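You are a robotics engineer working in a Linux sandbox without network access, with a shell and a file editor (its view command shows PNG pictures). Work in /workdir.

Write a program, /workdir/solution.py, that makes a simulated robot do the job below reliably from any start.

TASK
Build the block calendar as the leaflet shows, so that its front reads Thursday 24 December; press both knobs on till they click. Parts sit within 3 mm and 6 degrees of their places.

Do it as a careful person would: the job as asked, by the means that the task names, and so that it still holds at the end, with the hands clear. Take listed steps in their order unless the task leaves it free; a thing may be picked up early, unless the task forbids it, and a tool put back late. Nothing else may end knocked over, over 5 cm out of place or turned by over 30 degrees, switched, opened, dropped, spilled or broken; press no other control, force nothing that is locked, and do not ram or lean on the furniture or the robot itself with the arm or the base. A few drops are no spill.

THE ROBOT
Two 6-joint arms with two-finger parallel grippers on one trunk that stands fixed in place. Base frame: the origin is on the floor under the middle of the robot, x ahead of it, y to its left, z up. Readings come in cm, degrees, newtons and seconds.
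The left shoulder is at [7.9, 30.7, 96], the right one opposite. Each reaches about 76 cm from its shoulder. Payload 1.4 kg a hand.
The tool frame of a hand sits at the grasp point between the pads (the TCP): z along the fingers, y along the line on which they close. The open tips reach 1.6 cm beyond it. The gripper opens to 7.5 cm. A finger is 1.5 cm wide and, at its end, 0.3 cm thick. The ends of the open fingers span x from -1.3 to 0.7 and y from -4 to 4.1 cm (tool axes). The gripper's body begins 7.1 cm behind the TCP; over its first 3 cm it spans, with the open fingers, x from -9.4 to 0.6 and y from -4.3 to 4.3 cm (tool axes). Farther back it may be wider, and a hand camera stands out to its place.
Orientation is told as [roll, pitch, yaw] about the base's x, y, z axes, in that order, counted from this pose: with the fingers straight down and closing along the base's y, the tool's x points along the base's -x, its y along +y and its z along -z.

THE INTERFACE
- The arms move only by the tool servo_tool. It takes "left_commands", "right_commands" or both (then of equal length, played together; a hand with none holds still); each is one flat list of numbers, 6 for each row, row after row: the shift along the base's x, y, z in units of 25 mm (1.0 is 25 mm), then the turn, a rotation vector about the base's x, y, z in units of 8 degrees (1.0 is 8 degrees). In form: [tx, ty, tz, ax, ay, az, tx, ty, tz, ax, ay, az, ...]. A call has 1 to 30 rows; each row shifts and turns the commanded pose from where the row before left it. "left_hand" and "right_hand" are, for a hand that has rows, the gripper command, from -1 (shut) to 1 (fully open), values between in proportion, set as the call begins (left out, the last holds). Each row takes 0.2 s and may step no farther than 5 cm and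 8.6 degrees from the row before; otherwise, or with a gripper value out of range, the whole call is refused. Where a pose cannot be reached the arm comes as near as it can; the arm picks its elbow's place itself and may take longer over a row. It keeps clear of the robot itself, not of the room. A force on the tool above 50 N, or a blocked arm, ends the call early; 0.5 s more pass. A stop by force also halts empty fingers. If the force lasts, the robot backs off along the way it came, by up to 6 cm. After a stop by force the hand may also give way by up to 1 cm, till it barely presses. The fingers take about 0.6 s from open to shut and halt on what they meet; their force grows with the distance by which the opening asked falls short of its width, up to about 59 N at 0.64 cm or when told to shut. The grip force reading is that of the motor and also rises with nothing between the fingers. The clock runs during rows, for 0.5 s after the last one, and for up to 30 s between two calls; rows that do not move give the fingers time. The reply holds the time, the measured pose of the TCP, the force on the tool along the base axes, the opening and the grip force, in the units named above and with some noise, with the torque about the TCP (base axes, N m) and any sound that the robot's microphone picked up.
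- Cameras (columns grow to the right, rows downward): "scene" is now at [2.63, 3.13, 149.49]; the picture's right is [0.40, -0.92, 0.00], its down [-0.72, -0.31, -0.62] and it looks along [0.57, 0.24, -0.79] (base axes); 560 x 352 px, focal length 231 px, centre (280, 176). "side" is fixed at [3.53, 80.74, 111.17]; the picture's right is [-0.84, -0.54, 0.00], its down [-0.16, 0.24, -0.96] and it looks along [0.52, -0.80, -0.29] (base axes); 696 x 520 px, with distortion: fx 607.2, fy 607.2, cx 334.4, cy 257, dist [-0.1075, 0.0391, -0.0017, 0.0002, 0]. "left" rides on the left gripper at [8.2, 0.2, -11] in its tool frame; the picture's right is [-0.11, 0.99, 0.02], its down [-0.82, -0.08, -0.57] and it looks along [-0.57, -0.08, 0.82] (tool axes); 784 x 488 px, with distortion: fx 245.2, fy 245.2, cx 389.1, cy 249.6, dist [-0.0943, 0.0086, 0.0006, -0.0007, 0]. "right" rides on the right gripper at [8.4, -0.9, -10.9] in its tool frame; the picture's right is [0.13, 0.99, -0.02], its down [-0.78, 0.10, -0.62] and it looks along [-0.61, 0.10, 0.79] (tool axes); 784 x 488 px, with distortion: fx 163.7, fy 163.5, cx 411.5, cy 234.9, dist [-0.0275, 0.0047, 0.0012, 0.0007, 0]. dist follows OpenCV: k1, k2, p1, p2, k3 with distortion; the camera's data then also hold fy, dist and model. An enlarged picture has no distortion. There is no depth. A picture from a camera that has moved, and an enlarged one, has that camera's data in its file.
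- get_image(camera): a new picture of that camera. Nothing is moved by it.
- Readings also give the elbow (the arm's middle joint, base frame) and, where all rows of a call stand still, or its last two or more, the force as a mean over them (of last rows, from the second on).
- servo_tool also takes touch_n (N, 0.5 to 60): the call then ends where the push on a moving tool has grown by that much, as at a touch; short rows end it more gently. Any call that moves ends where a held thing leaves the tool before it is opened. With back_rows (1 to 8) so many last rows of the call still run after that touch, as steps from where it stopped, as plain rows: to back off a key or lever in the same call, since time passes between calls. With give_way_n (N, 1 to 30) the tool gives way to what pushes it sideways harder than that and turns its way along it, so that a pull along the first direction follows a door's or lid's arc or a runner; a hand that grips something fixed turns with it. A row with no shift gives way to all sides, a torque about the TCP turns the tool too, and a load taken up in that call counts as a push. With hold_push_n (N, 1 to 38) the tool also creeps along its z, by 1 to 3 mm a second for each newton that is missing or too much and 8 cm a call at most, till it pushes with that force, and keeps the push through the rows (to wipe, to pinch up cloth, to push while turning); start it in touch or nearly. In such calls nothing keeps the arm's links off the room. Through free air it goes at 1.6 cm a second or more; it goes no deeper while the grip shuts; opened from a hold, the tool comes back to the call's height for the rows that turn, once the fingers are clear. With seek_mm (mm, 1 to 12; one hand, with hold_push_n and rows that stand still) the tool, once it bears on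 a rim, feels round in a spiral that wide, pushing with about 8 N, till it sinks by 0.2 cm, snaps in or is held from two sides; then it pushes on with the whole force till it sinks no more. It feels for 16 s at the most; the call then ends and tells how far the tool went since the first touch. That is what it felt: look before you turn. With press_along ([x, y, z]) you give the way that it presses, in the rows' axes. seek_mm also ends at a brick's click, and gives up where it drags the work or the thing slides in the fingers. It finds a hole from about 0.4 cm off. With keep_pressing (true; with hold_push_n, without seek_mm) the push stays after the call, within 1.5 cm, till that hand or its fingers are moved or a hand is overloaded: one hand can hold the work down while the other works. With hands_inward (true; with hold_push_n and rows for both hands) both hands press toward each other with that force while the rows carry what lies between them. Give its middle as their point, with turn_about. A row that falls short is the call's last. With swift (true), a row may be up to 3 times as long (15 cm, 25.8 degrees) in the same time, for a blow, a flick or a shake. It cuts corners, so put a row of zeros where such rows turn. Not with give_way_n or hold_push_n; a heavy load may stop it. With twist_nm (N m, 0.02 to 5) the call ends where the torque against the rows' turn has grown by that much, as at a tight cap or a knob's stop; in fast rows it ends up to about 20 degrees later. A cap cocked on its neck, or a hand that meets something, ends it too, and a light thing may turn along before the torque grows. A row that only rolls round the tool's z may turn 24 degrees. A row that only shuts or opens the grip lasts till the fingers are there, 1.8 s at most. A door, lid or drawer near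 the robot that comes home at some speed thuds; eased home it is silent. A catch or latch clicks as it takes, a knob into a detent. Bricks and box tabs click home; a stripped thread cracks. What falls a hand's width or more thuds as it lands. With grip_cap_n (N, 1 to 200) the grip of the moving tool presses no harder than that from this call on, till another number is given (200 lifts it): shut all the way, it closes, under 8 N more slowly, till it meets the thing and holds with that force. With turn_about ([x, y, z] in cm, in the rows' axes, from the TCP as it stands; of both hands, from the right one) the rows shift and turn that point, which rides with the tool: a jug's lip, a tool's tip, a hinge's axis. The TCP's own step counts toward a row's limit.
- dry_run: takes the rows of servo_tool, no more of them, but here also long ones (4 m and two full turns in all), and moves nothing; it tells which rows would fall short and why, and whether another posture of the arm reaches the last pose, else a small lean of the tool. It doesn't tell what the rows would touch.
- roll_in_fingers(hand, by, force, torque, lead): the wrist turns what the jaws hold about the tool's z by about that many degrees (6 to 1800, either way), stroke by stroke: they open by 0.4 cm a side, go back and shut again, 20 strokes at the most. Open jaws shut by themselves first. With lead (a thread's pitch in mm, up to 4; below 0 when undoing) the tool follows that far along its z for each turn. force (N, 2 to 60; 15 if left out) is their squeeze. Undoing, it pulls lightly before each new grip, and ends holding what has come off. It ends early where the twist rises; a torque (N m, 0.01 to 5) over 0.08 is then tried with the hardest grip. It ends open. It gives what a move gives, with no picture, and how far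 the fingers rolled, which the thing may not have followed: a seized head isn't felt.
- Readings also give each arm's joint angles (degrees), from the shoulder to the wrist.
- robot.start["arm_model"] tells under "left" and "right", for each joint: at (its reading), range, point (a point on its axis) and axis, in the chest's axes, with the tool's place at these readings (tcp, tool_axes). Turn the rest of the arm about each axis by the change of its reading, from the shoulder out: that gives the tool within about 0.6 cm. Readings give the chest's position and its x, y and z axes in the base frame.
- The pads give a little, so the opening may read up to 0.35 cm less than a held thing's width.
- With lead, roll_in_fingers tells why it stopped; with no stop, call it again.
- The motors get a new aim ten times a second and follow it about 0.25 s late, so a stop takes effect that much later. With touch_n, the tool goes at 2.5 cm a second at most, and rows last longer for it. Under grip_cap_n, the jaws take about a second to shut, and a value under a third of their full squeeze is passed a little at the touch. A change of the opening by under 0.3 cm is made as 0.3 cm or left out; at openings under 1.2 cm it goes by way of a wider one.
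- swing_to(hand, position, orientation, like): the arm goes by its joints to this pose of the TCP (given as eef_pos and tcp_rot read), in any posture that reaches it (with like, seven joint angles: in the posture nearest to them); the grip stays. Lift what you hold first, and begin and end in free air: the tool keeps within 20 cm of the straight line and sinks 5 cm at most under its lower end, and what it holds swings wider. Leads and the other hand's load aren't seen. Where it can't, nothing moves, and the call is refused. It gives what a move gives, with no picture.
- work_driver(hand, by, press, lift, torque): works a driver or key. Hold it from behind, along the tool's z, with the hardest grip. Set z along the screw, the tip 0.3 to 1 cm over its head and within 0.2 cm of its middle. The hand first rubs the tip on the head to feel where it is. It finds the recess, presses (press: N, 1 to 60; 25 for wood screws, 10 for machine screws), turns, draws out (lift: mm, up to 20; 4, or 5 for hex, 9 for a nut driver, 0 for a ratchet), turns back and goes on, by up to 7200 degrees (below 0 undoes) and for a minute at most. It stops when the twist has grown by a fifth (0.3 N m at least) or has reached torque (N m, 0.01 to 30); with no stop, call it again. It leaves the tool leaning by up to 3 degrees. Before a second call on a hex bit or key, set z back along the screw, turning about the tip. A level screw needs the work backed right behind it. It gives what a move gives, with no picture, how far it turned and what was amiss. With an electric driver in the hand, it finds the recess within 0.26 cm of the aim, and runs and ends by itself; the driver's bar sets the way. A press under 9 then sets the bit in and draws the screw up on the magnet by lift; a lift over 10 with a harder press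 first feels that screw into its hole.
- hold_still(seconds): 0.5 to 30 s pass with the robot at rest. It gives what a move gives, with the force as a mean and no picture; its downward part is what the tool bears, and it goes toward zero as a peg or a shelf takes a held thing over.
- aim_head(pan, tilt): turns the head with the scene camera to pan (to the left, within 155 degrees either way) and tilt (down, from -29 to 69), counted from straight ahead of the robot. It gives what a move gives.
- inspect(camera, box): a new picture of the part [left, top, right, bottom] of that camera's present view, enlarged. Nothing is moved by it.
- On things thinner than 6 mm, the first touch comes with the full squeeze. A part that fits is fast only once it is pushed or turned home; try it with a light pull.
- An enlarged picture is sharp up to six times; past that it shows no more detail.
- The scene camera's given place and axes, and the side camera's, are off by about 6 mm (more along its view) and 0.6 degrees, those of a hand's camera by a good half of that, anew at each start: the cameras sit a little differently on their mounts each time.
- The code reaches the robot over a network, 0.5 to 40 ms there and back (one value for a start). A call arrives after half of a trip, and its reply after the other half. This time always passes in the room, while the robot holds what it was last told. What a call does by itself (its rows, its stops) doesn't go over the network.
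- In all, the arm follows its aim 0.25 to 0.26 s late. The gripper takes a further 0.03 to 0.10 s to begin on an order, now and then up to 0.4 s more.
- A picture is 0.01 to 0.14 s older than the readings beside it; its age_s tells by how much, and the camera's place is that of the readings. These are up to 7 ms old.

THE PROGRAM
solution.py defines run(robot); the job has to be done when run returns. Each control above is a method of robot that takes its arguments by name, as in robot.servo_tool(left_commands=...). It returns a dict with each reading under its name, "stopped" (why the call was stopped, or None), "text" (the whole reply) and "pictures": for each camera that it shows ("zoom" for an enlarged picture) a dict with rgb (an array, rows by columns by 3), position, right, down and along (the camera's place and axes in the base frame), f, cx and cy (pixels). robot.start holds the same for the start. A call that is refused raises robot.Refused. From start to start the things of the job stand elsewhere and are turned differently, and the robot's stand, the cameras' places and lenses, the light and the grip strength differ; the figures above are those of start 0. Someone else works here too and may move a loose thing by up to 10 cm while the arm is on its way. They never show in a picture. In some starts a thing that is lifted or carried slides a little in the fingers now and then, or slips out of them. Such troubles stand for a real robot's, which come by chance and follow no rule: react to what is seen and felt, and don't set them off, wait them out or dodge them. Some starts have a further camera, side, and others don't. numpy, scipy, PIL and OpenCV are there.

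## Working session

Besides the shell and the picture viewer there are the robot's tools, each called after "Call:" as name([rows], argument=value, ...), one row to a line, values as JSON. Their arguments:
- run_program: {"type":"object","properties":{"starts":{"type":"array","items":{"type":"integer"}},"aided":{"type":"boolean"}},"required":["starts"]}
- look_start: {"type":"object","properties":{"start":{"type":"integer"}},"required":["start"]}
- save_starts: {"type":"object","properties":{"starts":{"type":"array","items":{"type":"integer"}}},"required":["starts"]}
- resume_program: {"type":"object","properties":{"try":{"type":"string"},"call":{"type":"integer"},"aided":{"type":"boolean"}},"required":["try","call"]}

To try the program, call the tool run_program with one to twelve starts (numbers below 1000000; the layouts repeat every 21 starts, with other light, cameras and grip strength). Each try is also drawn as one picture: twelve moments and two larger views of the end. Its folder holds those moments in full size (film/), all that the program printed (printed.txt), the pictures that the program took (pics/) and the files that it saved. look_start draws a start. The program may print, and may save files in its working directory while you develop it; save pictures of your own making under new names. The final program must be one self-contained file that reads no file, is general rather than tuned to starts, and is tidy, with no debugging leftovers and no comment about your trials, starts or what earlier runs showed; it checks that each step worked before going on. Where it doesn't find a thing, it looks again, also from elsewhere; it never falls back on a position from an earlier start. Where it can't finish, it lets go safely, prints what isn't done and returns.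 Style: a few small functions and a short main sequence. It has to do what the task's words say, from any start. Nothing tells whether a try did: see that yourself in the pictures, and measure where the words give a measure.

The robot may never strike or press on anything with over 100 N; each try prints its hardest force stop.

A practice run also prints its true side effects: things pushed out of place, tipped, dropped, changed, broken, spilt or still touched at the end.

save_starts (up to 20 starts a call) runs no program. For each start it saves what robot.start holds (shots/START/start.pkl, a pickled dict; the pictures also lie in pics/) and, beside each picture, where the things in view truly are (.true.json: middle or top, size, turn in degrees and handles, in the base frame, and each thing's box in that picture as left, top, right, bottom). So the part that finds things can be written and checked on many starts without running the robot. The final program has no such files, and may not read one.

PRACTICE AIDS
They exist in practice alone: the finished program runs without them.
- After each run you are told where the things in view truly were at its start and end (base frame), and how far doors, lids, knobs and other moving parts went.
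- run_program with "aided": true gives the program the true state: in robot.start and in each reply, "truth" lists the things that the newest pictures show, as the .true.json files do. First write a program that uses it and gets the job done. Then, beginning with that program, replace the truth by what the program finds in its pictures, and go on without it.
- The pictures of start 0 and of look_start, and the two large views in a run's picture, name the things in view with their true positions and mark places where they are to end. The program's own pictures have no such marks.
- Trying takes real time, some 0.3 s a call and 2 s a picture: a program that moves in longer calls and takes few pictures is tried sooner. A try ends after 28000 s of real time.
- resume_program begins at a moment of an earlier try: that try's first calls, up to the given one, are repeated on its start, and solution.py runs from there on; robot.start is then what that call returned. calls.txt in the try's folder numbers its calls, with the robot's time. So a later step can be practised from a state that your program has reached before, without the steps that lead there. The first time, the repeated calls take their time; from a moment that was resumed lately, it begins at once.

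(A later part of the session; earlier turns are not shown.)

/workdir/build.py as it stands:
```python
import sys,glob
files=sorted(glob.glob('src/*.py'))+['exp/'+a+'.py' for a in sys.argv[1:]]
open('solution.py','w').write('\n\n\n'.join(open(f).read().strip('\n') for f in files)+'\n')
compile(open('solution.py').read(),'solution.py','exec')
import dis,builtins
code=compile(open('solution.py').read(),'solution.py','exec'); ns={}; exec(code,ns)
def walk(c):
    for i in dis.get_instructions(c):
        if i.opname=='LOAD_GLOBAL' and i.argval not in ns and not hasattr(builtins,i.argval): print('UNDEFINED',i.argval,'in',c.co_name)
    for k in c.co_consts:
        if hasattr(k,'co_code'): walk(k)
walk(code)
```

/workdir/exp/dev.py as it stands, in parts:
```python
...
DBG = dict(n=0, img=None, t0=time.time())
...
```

Call:
run_program(starts=[81,72,73,78], aided=true)

```text
start 81: the program ran to its end; ended at 831 s after 874 calls; force stops 0; side effects: none; picture: runs/049_start81/film.png
truly, at the start (base frame, cm): calendar plinth middle [47.1, 7.9, 75.0], turned -106.0 degrees; red number cube middle [51.3, 44.0, 75.8], turned -122.0 degrees; green number cube middle [49.5, -8.2, 75.8], turned -157.0 degrees; weekday bar middle [43.2, -18.9, 74.7], turned 109.0 degrees; month bar middle [43.5, 29.2, 74.7], turned 94.0 degrees; side post middle [35.5, 28.1, 77.6], turned -19.0 degrees; side post middle [44.8, 21.9, 77.6], turned -97.0 degrees; top rail middle [58.3, -19.1, 74.4], turned 99.0 degrees; red knob middle [49.8, 23.3, 74.6], turned 148.0 degrees; red knob middle [34.2, 7.8, 74.6], turned -73.0 degrees; post holder middle [55.9, 29.6, 74.7], turned -114.0 degrees; paperback middle [61.9, 55.9, 82.6], turned 148.0 degrees
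truly, at the end (base frame, cm): calendar plinth middle [30.9, -5.8, 75.0], turned -134.0 degrees; red number cube middle [33.4, -5.2, 78.0], turned -134.0 degrees; green number cube middle [30.6, -8.2, 78.0], turned -133.0 degrees; weekday bar middle [29.1, -3.9, 75.1], turned -134.0 degrees; month bar middle [32.0, -6.8, 82.5], turned -134.0 degrees; side post middle [28.3, -10.5, 78.7], turned 46.0 degrees; side post middle [35.5, -3.0, 78.7], turned -134.0 degrees; top rail middle [31.9, -6.8, 81.1], turned 46.0 degrees; red knob middle [28.3, -10.5, 82.6], turned 47.0 degrees; red knob middle [35.5, -2.9, 82.6], turned -139.0 degrees
1x the red cube does not lie as it did | 1x The calendar reads Thursday 24 December. | 1x real time 891

start 72: the program ran to its end; ended at 763 s after 812 calls; force stops 0; side effects: none; picture: runs/049_start72/film.png
truly, at the start (base frame, cm): 
truly, at the end (base frame, cm): calendar plinth middle [31.9, -5.5, 76.1], turned -135.0 degrees; red number cube middle [34.7, -4.9, 79.5], turned -135.0 degrees; green number cube middle [31.4, -8.1, 79.5], turned -135.0 degrees; weekday bar middle [29.7, -3.5, 76.2], turned -135.0 degrees; month bar middle [32.9, -6.6, 84.5], turned -135.0 degrees; side post middle [28.8, -10.7, 80.3], turned 45.0 degrees; side post middle [37.0, -2.4, 80.3], turned -135.0 degrees; top rail middle [32.8, -6.5, 82.9], turned 45.0 degrees; red knob middle [37.0, -2.4, 84.6], turned -48.0 degrees; red knob middle [28.8, -10.7, 84.6], turned -136.0 degrees
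1x The calendar reads Thursday 24 December. | 1x real time 813

start 73: the program ran to its end; ended at 828 s after 877 calls; force stops 0; side effects: none; picture: runs/049_start73/film.png
truly, at the start (base frame, cm): calendar plinth middle [38.1, 9.1, 75.3], turned 136.0 degrees; red number cube middle [37.4, -15.6, 76.0], turned -39.0 degrees; green number cube middle [33.0, -8.8, 76.0], turned -175.0 degrees; weekday bar middle [39.4, 20.6, 75.0], turned -19.0 degrees; month bar middle [30.7, -27.5, 75.0], turned -100.0 degrees; side post middle [49.4, -1.8, 77.7], turned 165.0 degrees; side post middle [43.9, 25.9, 77.7], turned -88.0 degrees; top rail middle [49.3, -12.9, 74.8], turned -66.0 degrees; red knob middle [35.7, -33.1, 74.9], turned -63.0 degrees; red knob middle [31.3, -18.4, 74.9], turned 7.0 degrees; post holder middle [54.0, 15.3, 76.5], turned -88.0 degrees
truly, at the end (base frame, cm): calendar plinth middle [30.5, 6.5, 75.3], turned -45.0 degrees; red number cube middle [29.9, 8.8, 78.2], turned -45.0 degrees; green number cube middle [32.8, 6.0, 78.2], turned -45.0 degrees; weekday bar middle [28.6, 4.8, 75.4], turned -45.0 degrees; month bar middle [31.3, 7.5, 82.5], turned -45.0 degrees; side post middle [27.8, 11.0, 78.9], turned 135.0 degrees; side post middle [34.9, 3.9, 78.9], turned -45.0 degrees; top rail middle [31.4, 7.5, 81.2], turned 135.0 degrees; red knob middle [27.8, 11.0, 82.6], turned 169.0 degrees; red knob middle [34.9, 3.9, 82.6], turned -169.0 degrees
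1x the plinth does not lie as it did | 1x the red cube does not lie as it did | 1x The calendar reads Thursday 24 December. | 1x real time 884

start 78: the program ran to its end; ended at 851 s after 877 calls; force stops 0; side effects: none; picture: runs/049_start78/film.png
truly, at the start (base frame, cm): calendar plinth middle [49.7, 11.2, 74.7], turned -159.0 degrees; red number cube middle [35.4, 3.0, 75.5], turned -37.0 degrees; green number cube middle [23.6, 22.7, 75.5], turned 64.0 degrees; weekday bar middle [36.2, -7.3, 74.4], turned -93.0 degrees; month bar middle [31.5, 27.5, 74.4], turned 68.0 degrees; side post middle [41.3, 52.1, 77.4], turned 13.0 degrees; side post middle [38.9, 39.3, 77.4], turned -50.0 degrees; top rail middle [60.4, -3.2, 74.1], turned -41.0 degrees; red knob middle [51.4, -19.2, 74.2], turned -19.0 degrees; red knob middle [40.1, 22.7, 74.2], turned 8.0 degrees; paperback middle [52.5, -38.8, 82.3], turned -134.0 degrees; post holder middle [48.6, 41.5, 74.4], turned -121.0 degrees; leaflet middle [74.1, 16.7, 86.2], turned -71.0 degrees
truly, at the end (base frame, cm): calendar plinth middle [26.2, 0.1, 74.7], turned 90.0 degrees; red number cube middle [24.7, -2.1, 77.8], turned 90.0 degrees; green number cube middle [24.7, 2.3, 77.8], turned 90.0 degrees; weekday bar middle [28.9, 0.0, 74.8], turned 90.0 degrees; month bar middle [24.7, 0.1, 82.6], turned 90.0 degrees; side post middle [24.8, -5.4, 78.6], turned -90.0 degrees; side post middle [24.8, 5.6, 78.6], turned -90.0 degrees; top rail middle [24.7, 0.2, 81.1], turned -90.0 degrees; red knob middle [24.8, -5.4, 82.6], turned -100.0 degrees; red knob middle [24.8, 5.6, 82.6], turned -108.0 degrees
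1x The calendar reads Thursday 24 December. | 1x real time 908
```

```bash
cd /workdir && grep -c "> seat" runs/049_*/log.txt; cat > exp/redo.py <<'EOF'
_ip=in_place
def in_place(bench,part,m):
    r=_ip(bench,part,m); done=DBG.setdefault('redone',collections.Counter())
    if r and m and done[part.kind.name]<2 and not part.kind.clicks:
        done[part.kind.name]+=1; print('   FORCED REDO',part.kind.name); return False
    return r
EOF
python3 build.py dev redo
```

```text
runs/049_start72/log.txt:9
runs/049_start73/log.txt:9
runs/049_start78/log.txt:9
runs/049_start81/log.txt:9
```

Call:
run_program(starts=[81,72,73,78], aided=true)

```text
start 81: the program ran to its end; ended at 1094 s after 1104 calls; force stops 0; side effects: none; picture: runs/050_start81/film.png
truly, at the start (base frame, cm): calendar plinth middle [47.1, 7.9, 75.0], turned -106.0 degrees; red number cube middle [51.3, 44.0, 75.8], turned -122.0 degrees; green number cube middle [49.5, -8.2, 75.8], turned -157.0 degrees; weekday bar middle [43.2, -18.9, 74.7], turned 109.0 degrees; month bar middle [43.5, 29.2, 74.7], turned 94.0 degrees; side post middle [35.5, 28.1, 77.6], turned -19.0 degrees; side post middle [44.8, 21.9, 77.6], turned -97.0 degrees; top rail middle [58.3, -19.1, 74.4], turned 99.0 degrees; red knob middle [49.8, 23.3, 74.6], turned 148.0 degrees; red knob middle [34.2, 7.8, 74.6], turned -73.0 degrees; post holder middle [55.9, 29.6, 74.7], turned -114.0 degrees; paperback middle [61.9, 55.9, 82.6], turned 148.0 degrees
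truly, at the end (base frame, cm): calendar plinth middle [30.9, -6.1, 75.0], turned -134.0 degrees; red number cube middle [33.3, -5.5, 78.0], turned -134.0 degrees; green number cube middle [30.4, -8.5, 78.0], turned -134.0 degrees; weekday bar middle [29.0, -4.2, 75.1], turned -134.0 degrees; month bar middle [31.9, -7.0, 82.5], turned -134.0 degrees; side post middle [28.2, -10.8, 78.7], turned 46.0 degrees; side post middle [35.5, -3.3, 78.7], turned -134.0 degrees; top rail middle [31.8, -7.1, 81.1], turned 46.0 degrees; red knob middle [28.2, -10.8, 82.6], turned 45.0 degrees; red knob middle [35.5, -3.3, 82.6], turned -159.0 degrees
1x something is in the right hand's way | 1x The calendar reads Thursday 24 December. | 1x real time 1220

start 72: the program ran to its end; ended at 1056 s after 1095 calls; force stops 0; side effects: none; picture: runs/050_start72/film.png
truly, at the start (base frame, cm): 
truly, at the end (base frame, cm): calendar plinth middle [32.8, -6.6, 76.1], turned -136.0 degrees; red number cube middle [35.6, -6.0, 79.5], turned -136.0 degrees; green number cube middle [32.1, -9.4, 79.5], turned -136.0 degrees; weekday bar middle [30.7, -4.5, 76.2], turned -136.0 degrees; month bar middle [33.8, -7.7, 84.5], turned -136.0 degrees; side post middle [29.6, -11.8, 80.3], turned 44.0 degrees; side post middle [38.0, -3.6, 80.3], turned -136.0 degrees; top rail middle [33.8, -7.7, 82.9], turned 44.0 degrees; red knob middle [38.0, -3.6, 84.6], turned -57.0 degrees; red knob middle [29.6, -11.8, 84.6], turned -108.0 degrees
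1x something is in the right hand's way | 1x The calendar reads Thursday 24 December. | 1x real time 1172

start 73: the program ran to its end; ended at 1103 s after 1132 calls; force stops 0; side effects: none; picture: runs/050_start73/film.png
truly, at the start (base frame, cm): calendar plinth middle [38.1, 9.1, 75.3], turned 136.0 degrees; red number cube middle [37.4, -15.6, 76.0], turned -39.0 degrees; green number cube middle [33.0, -8.8, 76.0], turned -175.0 degrees; weekday bar middle [39.4, 20.6, 75.0], turned -19.0 degrees; month bar middle [30.7, -27.5, 75.0], turned -100.0 degrees; side post middle [49.4, -1.8, 77.7], turned 165.0 degrees; side post middle [43.9, 25.9, 77.7], turned -88.0 degrees; top rail middle [49.3, -12.9, 74.8], turned -66.0 degrees; red knob middle [35.7, -33.1, 74.9], turned -63.0 degrees; red knob middle [31.3, -18.4, 74.9], turned 7.0 degrees; post holder middle [54.0, 15.3, 76.5], turned -88.0 degrees
truly, at the end (base frame, cm): calendar plinth middle [30.9, 6.4, 75.3], turned -46.0 degrees; red number cube middle [30.4, 8.7, 78.2], turned -46.0 degrees; green number cube middle [33.2, 5.8, 78.2], turned -47.0 degrees; weekday bar middle [29.0, 4.6, 75.4], turned -46.0 degrees; month bar middle [31.8, 7.3, 82.5], turned -46.0 degrees; side post middle [28.3, 10.9, 78.9], turned 134.0 degrees; side post middle [35.3, 3.6, 78.9], turned -46.0 degrees; top rail middle [31.8, 7.2, 81.2], turned 134.0 degrees; red knob middle [28.3, 10.9, 82.6], turned -148.0 degrees; red knob middle [35.3, 3.6, 82.6], turned 170.0 degrees
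1x the post does not lie as it did | 1x something is in the left hand's way | 1x The calendar reads Thursday 24 December. | 1x real time 1254

start 78: the program ran to its end; ended at 1260 s after 1288 calls; force stops 0; side effects: none; picture: runs/050_start78/film.png
truly, at the start (base frame, cm): calendar plinth middle [49.7, 11.2, 74.7], turned -159.0 degrees; red number cube middle [35.4, 3.0, 75.5], turned -37.0 degrees; green number cube middle [23.6, 22.7, 75.5], turned 64.0 degrees; weekday bar middle [36.2, -7.3, 74.4], turned -93.0 degrees; month bar middle [31.5, 27.5, 74.4], turned 68.0 degrees; side post middle [41.3, 52.1, 77.4], turned 13.0 degrees; side post middle [38.9, 39.3, 77.4], turned -50.0 degrees; top rail middle [60.4, -3.2, 74.1], turned -41.0 degrees; red knob middle [51.4, -19.2, 74.2], turned -19.0 degrees; red knob middle [40.1, 22.7, 74.2], turned 8.0 degrees; paperback middle [52.5, -38.8, 82.3], turned -134.0 degrees; post holder middle [48.6, 41.5, 74.4], turned -121.0 degrees; leaflet middle [74.1, 16.7, 86.2], turned -71.0 degrees
truly, at the end (base frame, cm): calendar plinth middle [24.5, 0.3, 74.7], turned 94.0 degrees; red number cube middle [23.3, -1.9, 77.8], turned 95.0 degrees; green number cube middle [22.9, 2.4, 77.8], turned 94.0 degrees; weekday bar middle [27.3, 0.4, 74.8], turned 94.0 degrees; month bar middle [23.2, 0.0, 82.6], turned 94.0 degrees; side post middle [23.5, -5.3, 78.6], turned -86.0 degrees; side post middle [22.8, 5.6, 78.6], turned -86.0 degrees; top rail middle [23.1, 0.2, 81.1], turned -86.0 degrees; red knob middle [23.5, -5.3, 82.6], turned 88.0 degrees; red knob middle [22.8, 5.6, 82.6], turned -102.0 degrees
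1x the red cube does not lie as it did | 1x the red cube does not go home | 1x something is in the left hand's way | 1x The calendar reads Thursday 24 December. | 1x real time 1404
```

```bash
cd /workdir && grep -B12 "hand's way" runs/050_*/log.txt | cut -c1-220 | head -80; wc -l src/*.py
```

```text
runs/050_start72/log.txt-      v621 s post        True m0.89 sh0.92 chi0 [-0.01  0.   -0.01] [ 0.1  0.4 -0.1]
runs/050_start72/log.txt-      v621 s red cube    True m0.90 sh0.82 chi0 [0.01 0.01 0.05] [-0.1  0.1  0. ]
runs/050_start72/log.txt-      v621 s green cube  True m0.90 sh0.85 chi1 [-0.03  0.06 -0.13] [-4.2 -1.1  0.8]
runs/050_start72/log.txt-   in place? True weekday bar [ 0.09 -0.02  0.04] [0.2 0.5 0.1]
runs/050_start72/log.txt-   FORCED REDO weekday bar
runs/050_start72/log.txt-   in place? True weekday bar [ 0.09 -0.02  0.04] [0.2 0.5 0.1]
runs/050_start72/log.txt-   FORCED REDO weekday bar
runs/050_start72/log.txt-> plan_part ['weekday bar'] 0.7s at [29.14 -3.37 76.34] up [-0.01  0.    1.  ] right q [49. 39. 99. 42. 90.  4.] tilt 1.0 home
runs/050_start72/log.txt-> pick ['weekday bar'] call 621 t=644
runs/050_start72/log.txt-      v624 r month bar   True m0.86 sh0.92 chi0 [-0.1  -0.02  0.07] [-0.  -0.4  0.1]
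runs/050_start72/log.txt-      v625 r weekday bar True m0.96 sh0.89 chi0 [ 0.03 -0.04  0.01] [ 0.3 -0.1  0. ]
runs/050_start72/log.txt-      v628 r weekday bar True m0.97 sh0.53 chi39 [-0.57 -0.07  0.01] [-0.6 -0.3  0.4]
runs/050_start72/log.txt:Setback: something is in the right hand's way
--
runs/050_start73/log.txt-      v610 s weekday bar True m0.98 sh0.70 chi0 [ 0.01 -0.01  0.01] [ 0.6 -0.   0.2]
runs/050_start73/log.txt-      v610 s post        True m0.93 sh0.92 chi0 [ 0.01 -0.01 -0.03] [ 0.1 -0.3  0. ]
runs/050_start73/log.txt-      v610 s post        True m0.94 sh0.75 chi0 [-0.   -0.   -0.03] [-0.1  0.1  0.2]
runs/050_start73/log.txt-      v610 s red cube    True m0.96 sh0.86 chi0 [0.01 0.04 0.03] [-0.2  0.5 -0.1]
runs/050_start73/log.txt-      v610 s green cube  True m0.91 sh0.81 chi1 [ 0.03  0.04 -0.05] [-2.4  1.4 -0.9]
runs/050_start73/log.txt-   in place? True weekday bar [-0.07 -0.03  0.03] [ 0.2 -0.4 -0.1]
runs/050_start73/log.txt-   FORCED REDO weekday bar
runs/050_start73/log.txt-   in place? True weekday bar [-0.07 -0.03  0.03] [ 0.2 -0.4 -0.1]
runs/050_start73/log.txt-   FORCED REDO weekday bar
runs/050_start73/log.txt-> plan_part ['weekday bar'] 0.7s at [29.72  4.46 75.04] up [0.01 0.   1.  ] left q [ 47.  40. 101.  39.  90.   1.] tilt 0.0 home
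runs/050_start73/log.txt-> pick ['weekday bar'] call 610 t=639
runs/050_start73/log.txt-      v614 l weekday bar True m0.97 sh0.89 chi1 [ 0.18 -0.06 -0.02] [ 0.3  0.2 -0.1]
runs/050_start73/log.txt:Setback: something is in the left hand's way
--
runs/050_start78/log.txt-      v778 s post        True m0.84 sh1.00 chi0 [-0.   -0.02 -0.02] [ 0.6  0.2 -0.1]
runs/050_start78/log.txt-      v778 s post        True m0.85 sh1.00 chi0 [ 0.   -0.02 -0.  ] [ 0.8 -0.2  0.2]
runs/050_start78/log.txt-      v778 s red cube    True m0.93 sh1.00 chi0 [-0.01 -0.06 -0.22] [-1.   0.2  0.5]
runs/050_start78/log.txt-      v778 s green cube  True m0.98 sh1.00 chi0 [ 0.01  0.01 -0.07] [-1.6  0.3  0.3]
runs/050_start78/log.txt-   in place? True weekday bar [-0.07 -0.03 -0.03] [0.3 0.4 0. ]
runs/050_start78/log.txt-   FORCED REDO weekday bar
runs/050_start78/log.txt-   in place? True weekday bar [-0.07 -0.03 -0.03] [0.3 0.4 0. ]
runs/050_start78/log.txt-   FORCED REDO weekday bar
runs/050_start78/log.txt-> plan_part ['weekday bar'] 0.8s at [28.7   0.06 74.82] up [-0.01  0.01  1.  ] left q [ 54.  39. 103.  32.  85. -35.] tilt 8.0 home
runs/050_start78/log.txt-> pick ['weekday bar'] call 778 t=808
runs/050_start78/log.txt-      v782 l weekday bar True m0.98 sh0.60 chi2 [-0.23  0.05  0.05] [0.  0.5 0. ]
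runs/050_start78/log.txt-      v790 l weekday bar True m0.93 sh0.58 chi9 [-0.38 -0.1  -0.02] [ 0.   0.6 -0.6]
runs/050_start78/log.txt:Setback: something is in the left hand's way
--
runs/050_start81/log.txt-      v550 s weekday bar True m0.97 sh0.70 chi0 [-0.03  0.01 -0.05] [ 1.   0.3 -0.6]
runs/050_start81/log.txt-      v550 s post        True m0.88 sh0.75 chi0 [-0.06  0.   -0.02] [ 0.1 -0.2 -0.1]
runs/050_start81/log.txt-      v550 s post        True m0.90 sh1.00 chi0 [-0.02  0.03 -0.02] [ 0.3  0.3 -0.3]
runs/050_start81/log.txt-      v550 s red cube    True m0.95 sh0.80 chi0 [0.   0.04 0.03] [-0.2 -0.2 -0.2]
runs/050_start81/log.txt-      v550 s green cube  True m0.92 sh0.87 chi1 [-0.05  0.06 -0.08] [-3.2 -1.7  1. ]
runs/050_start81/log.txt-   in place? True weekday bar [-0.04 -0.04  0.03] [0.7 0.3 0.2]
runs/050_start81/log.txt-   FORCED REDO weekday bar
runs/050_start81/log.txt-   in place? True weekday bar [-0.04 -0.04  0.03] [0.7 0.3 0.2]
runs/050_start81/log.txt-   FORCED REDO weekday bar
runs/050_start81/log.txt-> plan_part ['weekday bar'] 1.2s at [29.13 -4.41 74.97] up [-0.    0.01  1.  ] right q [ 48.  40. 101.  38.  91.   2.] tilt 1.0 home
runs/050_start81/log.txt-> pick ['weekday bar'] call 550 t=595
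runs/050_start81/log.txt-      v554 r weekday bar True m0.88 sh0.58 chi0 [ 0.02 -0.07  0.03] [ 0.3  0.  -0.1]
runs/050_start81/log.txt:Setback: something is in the right hand's way
    77 src/a_geom.py
    54 src/b_kin.py
   118 src/c_shapes.py
   197 src/d_parts.py
   161 src/e_fit.py
    95 src/f_state.py
   182 src/g_arm.py
   251 src/h_bench.py
   242 src/i_survey.py
   272 src/j_plan.py
   232 src/k_act.py
   122 src/l_main.py
  2003 total
```

```bash
cd /workdir && cat src/k_act.py src/l_main.py
```

```text
# ---------------------------------------------------------------- handling

EMPTY = 0.3         # shut fingers that are nearer together than this hold nothing


def travel(bench, arm, T):
    arm.sweep(route(bench, arm, arm.joints(T)))


def park(bench, arms):
    for arm in arms:
        if np.abs(arm.q - PARKED).max() > rad(5):
            arm.sweep(route(bench, arm, PARKED))


def take_bearings(bench, arm, target):
    """Learns where the hand is from the nearest large parts other than its target."""
    camera, marks = inv(arm.camera(bench.belief.x)), {}
    for part in bench.known():
        point = (camera @ part.pose)[:3, 3]
        if part.carrier is None and part is not target and part.shape.size.max() > 3 and norm(point) < 40:
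            if unit(point)[2] > 0.7 and not bench.screen(arm, part)(point[None] / bench.scale)[0]:
                marks[part] = norm(point)
    if marks:
        bench.look(arm, sorted(marks, key=marks.get)[:3], 2.5)


def approach(bench, arm, T, target=None):
    """Brings the hand to this pose, with the other arm out of its way."""
    park(bench, [other for other in bench.arms if other is not arm])
    travel(bench, arm, T)
    take_bearings(bench, arm, target)


def confirm(bench, arm, part, thought):
    """Sees with the hand's camera that the part still lies as it was thought to."""
    if not bench.look(arm, [part], 2.5):
        look_closely(bench, arm, part, thought[:3, 3])
    if part.T is None or norm(gap(thought, part.pose) / scatter(3.5, 25)) > 1:
        raise Trouble(f"the {part.kind.name} does not lie as it did")


def drag(bench, part):
    """Slides a part that cannot be taken to a handier place, with the shut fingertips hooked behind it."""
    arm, hook, shift = plan_drag(bench, part)
    planned, hook = part.pose, inv(part.pose) @ hook
    top = bench.corners(part)[:, 2].max() - bench.table
    arm.grip(0)
    approach(bench, arm, above(planned @ hook, max(HOVER, top + 2)), part)
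    for height in (top + 1.5, top + 0.3):
        confirm(bench, arm, part, planned)
        arm.glide(above(part.pose @ hook, height), 0.3)
    hook, part.T = part.pose @ hook, None
    short = arm.lower(lambda height: above(hook, height + 0.8))
    arm.line(shift @ above(hook, max(short + 0.5, 0)), 0.4, TOUCH / 2)
    arm.glide(above(arm.pose, HOVER), 1)


def pick(bench, part, move):
    """Looks at the part from close by, takes it and lifts it."""
    arm = move.arm
    arm.grip(wide(move.width))
    planned = part.pose
    approach(bench, arm, above(planned @ move.grip, HOVER), part)
    for height, within in ((2, 0.3), (0, 0.2)):
        confirm(bench, arm, part, planned)
        arm.glide(above(part.pose @ move.grip, height), within)
    if bench.look(arm, [part]) and norm(gap(planned, part.pose)[3:]) < rad(25):
        arm.glide(part.pose @ move.grip, 0.15)
    arm.grip(0)
    if abs(arm.opening + 0.15 - move.width) > 0.4:
        arm.grip(wide(move.width))
        raise Trouble(f"the fingers missed the {part.kind.name}")
    hold(arm, part, move.grip)
    lift, part.home = HOVER + (part.kind.entry if part.home else 0), None
    arm.glide(above(arm.pose, lift), 1, 0.6)
    check_hold(bench, arm)


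def hold(arm, part, grip):
    """Notes that the fingers have shut on the part, which centres it and squares it between them."""
    T = inv(arm.pose) @ part.pose @ grip
    square = moved(T, np.append(-T[1, 3] * Y, np.cross(T[:3, 1], Y))) @ inv(grip)
    part.put(arm, lambda x: arm.place(x) @ square, scatter((0.12, 0.04, 0.12), (1.5, 3, 1.5)))
    arm.held = part


def check_hold(bench, arm):
    if arm.opening < EMPTY or not find_in_hand(bench, arm):
        raise Trouble(f"the {arm.held.kind.name} does not sit in the hand as it did")


def let_go(bench, arm, carrier, expected, by):
    """Opens the fingers by so much and draws them away, level if one is under the part, which should then
    come to rest at the expected pose."""
    part, rolled = arm.held, abs(arm.pose[2, 1]) > 0.5
    drop, held = inv(part.pose) @ expected, inv(arm.pose) @ part.pose
    lean = norm(gap(part.pose, expected)[3:])
    arm.grip(arm.opening + (0.7 if rolled else by))
    part.put(carrier, lambda x: arm.place(x) @ held @ drop, scatter(0.2 + lean, 2 + 15 * lean))
    arm.held = None
    if carrier is None:
        bench.rest(part, expected)
    if rolled:
        arm.line(pose(-2.5 * unit(arm.pose[:3, 2] * (1, 1, 0)) - 0.25 * Z) @ arm.pose, 0.4)
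    arm.glide(arm.pose @ pose(-2 * Z), 0.8, 0.4)
    arm.glide(above(arm.pose, HOVER - 1), 1)


def put_down(bench, arm, release, rest):
    """Sets the held part on the table and sees that it lies there."""
    part = arm.held
    approach(bench, arm, holding_at(arm, above(release, HOVER)))
    find_in_hand(bench, arm)
    release, rest = touchdown(bench, arm, release), bench.grounded(part, rest)
    arm.glide(holding_at(arm, above(release, 0.8)), 0.3)
    arm.lower(lambda height: holding_at(arm, above(release, height)))
    let_go(bench, arm, None, rest, 1.4)
    if part.kind.symmetry > 2 or not bench.look(arm, [part], 2.5):
        recognise(bench, arm, part, [rest[:3, 3]])


def offset(bench, part, T):
    """How far the part's lower corners are from where they would be at this pose, sideways."""
    corners = part.shape.corners
    low = corners[:, 2] < corners[:, 2].min() + 0.1
    return norm((bench.corners(part) - bench.corners(part, T))[low, :2]).max()


def nearest_side(part, T, reference):
    """Of the poses that look the same as T, the one that is turned least from the reference."""
    sides = T @ spins(part.kind.symmetry if part.kind.symmetry < 3 else 720)
    return sides[norm(gap(reference, sides)[:, 3:]).argmin()]


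def easiest_side(bench, arm, home):
    """Of the held part's like sides, the one with which the arm brings it home most easily."""
    sides, space = spins(arm.held.kind.symmetry), Space(bench, bench.built())
    tools = holding_at(arm, descent(bench, arm.held, home)[:, None] @ sides)
    costs, room = strain(bench, space, tools, arm.opening)[bench.arms.index(arm)], arm.solve(tools)[1]
    return sides[np.minimum(costs, 20 - room).max(0).argmin()]


def seat(bench, arm, home):
    """Brings the held part over its place, lines it up by sight, sets it in and sees how it sits."""
    part, kind, side = arm.held, arm.held.kind, easiest_side(bench, arm, home)

    def goal(height):
        aside = pose(np.interp(height, (1.5, 3), (0, kind.aside)) * X)
        return above(seat_pose(bench, kind, home) @ aside @ side, height)

    entry, clear = kind.entry * bench.scale, headroom(bench, part, home)
    look_out(bench, arm, goal(clear))
    line_up(bench, arm, lambda: goal(clear), 0.5)
    line_up(bench, arm, lambda: goal(entry + 1.2), 0.3)
    set_in(bench, arm, goal, entry)
    if kind.clicks:
        arm.press()
    let_go(bench, arm, bench.plinth, home_pose(bench, home) @ side, 0.5 if kind.home_lean else 0.9)
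    if kind.clicks and not arm.clicked:
        press_crown(bench, arm, part)
    part.home = home
    seen = bench.look(arm, bench.built(), 1)
    park(bench, [arm])
    if part not in seen + bench.look(bench.head, bench.built()) and not kind.clicks:
        part.T = None


def look_out(bench, arm, T):
    """Brings the held part to this pose, or beside it if it is broad, and sees how it lies to the calendar."""
    part, steps = arm.held, np.array([0, -1, 1, -0.6, 0.6]) * arm.held.kind.lookout
    tools = holding_at(arm, T @ pose(np.outer(steps, Y)))
    costs = strain(bench, Space(bench), tools, arm.opening)[bench.arms.index(arm)]
    travel(bench, arm, tools[(costs - abs(steps)).argmin()])
    check_hold(bench, arm)
    if not bench.look(arm, bench.built()):
        raise Trouble(f"the place of the {part.kind.name} is not in sight")


def line_up(bench, arm, goal, within):
    """Moves the held part till the hand's camera sees it at its goal above the calendar."""
    part = arm.held
    for _ in range(5):
        seen = bench.look(arm, [part, *bench.built()], 1)
        if part not in seen or len(seen) < 2 and not part.kind.lookout:
            raise Trouble(f"the {part.kind.name} and its place are not both in sight")
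        if offset(bench, part, goal()) < 1.4 * within and abs(gap(part.pose, goal())[2]) < 0.15 + within:
            return
        arm.glide(holding_at(arm, goal()), within, 0.6)


def set_in(bench, arm, goal, entry):
    """Lowers the held part till it bears at its full depth. It is lifted and lined up anew if it catches."""
    part, kind, arm.clicked = arm.held, arm.held.kind, False
    for leeway in kind.slack + np.linspace(0.14, 0.29, 6):
        line_up(bench, arm, lambda: goal(entry + 0.3), 0.09)
        short = arm.lower(lambda height: holding_at(arm, goal(height)))
        if kind.clicks and arm.clicked or -0.4 < short < leeway - offset(bench, part, goal(0)) / 2:
            return
        arm.glide(holding_at(arm, goal(entry + 0.5)), 0.3, 0.5)
    raise Trouble(f"the {kind.name} does not go home")


def press_crown(bench, arm, part):
    """Presses a knob that is too tight for the pads' hold with the fingertips astride its crown, till it clicks."""
    tips = pose(-arm.pose[:3, 3]) @ arm.pose @ pose((-0.1, 0, -1.6))

    def crown(height):
        return pose(part.pose[:3, 3] + (part.shape.size[2] / 2 * bench.scale + height) * Z) @ tips

    arm.grip(0.6)
    for _ in range(3):
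        for height, within in ((1.5, 0.3), (0.5, 0.15), (0.5, 0.09)):
            arm.glide(crown(height), within, 0.6)
            bench.look(arm, bench.built(), 1)
        if arm.lower(crown) > -0.5:
            arm.press()
        arm.glide(above(arm.pose, HOVER), 1)
        if arm.clicked:
            return
    raise Trouble(f"the {part.kind.name} does not click")


def in_place(bench, part, margin):
    """Whether the part sits within 3 mm and 6 degrees of its place, with none (0) to all (1) of a margin to spare."""
    if part not in bench.built() or part.home is None:
        return False
    miss = gap(part.pose, nearest_side(part, home_pose(bench, part.home), part.pose))
    near = norm(miss[:3] * (1, 1, 0.5)) < 0.3 - 0.08 * margin and norm(miss[3:]) < rad(6 - 3 * margin)
    return near or part.kind.clicks


# ---------------------------------------------------------------- the job

def survey(bench, wanted=None):
    """Checks the known parts from above, looks for the missing ones and maps the other things."""
    park(bench, bench.arms)
    if bench.built() and not bench.look(bench.head, bench.built()):
        bench.plinth.T = None
    for part in bench.known():
        if part not in bench.built() and not bench.look(bench.head, [part]):
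            part.T = None
    top = overview(bench)
    missing = sorted((part for part in bench.things if part.T is None), key=lambda part: -part.shape.size.prod())
    for part in missing:
        recognise(bench, bench.head, part, top.candidates(part.kind))
    if wanted and wanted.T is None:
        recognise(bench, bench.head, wanted, top.perches(wanted), propped=True)
    if any(part.T is not None for part in missing):
        top = overview(bench)
    map_clutter(bench, top)
    return top


def peer(bench, point):
    """Brings a hand's camera over the point. Gives that arm."""
    tools = tools_at(point, 7)
    a, tool = least(strain(bench, Space(bench), tools, 6.0), "no hand can look there")
    bench.arms[a].grip(7.5)
    approach(bench, bench.arms[a], tools[tool])
    return bench.arms[a]


def locate(bench, part):
    """Surveys the table. A knob's ends are told apart from close by, and a missing part is sought from the hands."""
    top = survey(bench, part)
    if part.T is not None and part.kind.symmetry > 2 and part.carrier is None:
        look_closely(bench, peer(bench, part.pose[:3, 3]), part, part.pose[:3, 3])
    lookouts = [above(other.pose, 8)[:3, 3] + 8 * X for other in bench.built()[:1]]
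    lookouts += [np.array([x, y, bench.table + 8]) for x, y in ((28, 18), (28, -18), (46, 32), (46, -32))]
    for point in lookouts:
        if part.T is None:
            with contextlib.suppress(Trouble):
                arm = peer(bench, point)
                if recognise(bench, arm, part, hidden_candidates(bench, arm, part.kind, top.bare)):
                    park(bench, [arm])
                    map_clutter(bench, top)
    if part.T is None or bench.plinth.T is None:
        raise Trouble(f"the {(part if part.T is None else bench.plinth).kind.name} is nowhere to be seen")


def handle(bench, part):
    """Takes the part one move further."""
    taken = [other.home for other in bench.built() if other is not part]
    home = next((home for home in part.kind.homes if home not in taken), None)
    move = plan_part(bench, part, home) if home else plan_plinth(bench)
    if move is None:
        drag(bench, part)
    elif move.arm:
        pick(bench, part, move)
        if move.release is None:
            seat(bench, move.arm, home)
        else:
            put_down(bench, move.arm, move.release, move.rest)


def free_hands(bench):
    """Lifts the hands clear and puts down what they still hold."""
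    for arm in bench.arms:
        arm.note(bench.robot.hold_still(seconds=1))
        if arm.held:
            arm.grip(0)
        if arm.held and arm.opening < EMPTY:
            arm.held.T = arm.held.carrier = arm.held = None
        if arm.pose[2, 3] < bench.table + 14:
            with contextlib.suppress(Trouble):
                arm.glide(above(arm.pose, HOVER), 2)
        if arm.held:
            rest = plan_setting_aside(bench, arm)
            put_down(bench, arm, rest, rest)


def install(bench, part):
    """Finds the part and moves it on till it is in its place. One that sits askew is set in afresh."""
    margin = max(1 - bench.setbacks / 4, 0)
    for moves in range(8):
        if not moves or part.T is None:
            locate(bench, part)
        if not in_place(bench, part, margin):
            handle(bench, part)
        bench.remember()
        if part.T is not None if part is bench.plinth else in_place(bench, part, margin):
            return
    raise Trouble(f"the {part.kind.name} does not get to its place")


def clear_view(bench):
    """Draws the arms up and swings them aside."""
    for arm in bench.arms:
        arm.sweep([np.append(arm.q[0], PARKED[1:]), PARKED])


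def persist(bench, step, *arguments):
    """Takes the step, and takes it afresh with empty hands whenever it fails. Tells whether it has worked."""
    for bench.setbacks in range(8):
        try:
            free_hands(bench)
            step(bench, *arguments)
            return True
        except (Trouble, bench.robot.Refused, np.linalg.LinAlgError, QhullError) as trouble:
            print(f"Setback: {trouble}")
            bench.doubt()
    return False


def run(robot):
    bench = Bench(robot)
    persist(bench, clear_view)
    for part in bench.parts:
        if not persist(bench, install, part):
            break
    persist(bench, survey)
    undone = [part.kind.name for part in bench.parts[1:] if not in_place(bench, part, 0)]
    print(f"Not done: {', '.join(undone)}." if undone else "The calendar reads Thursday 24 December.")
```

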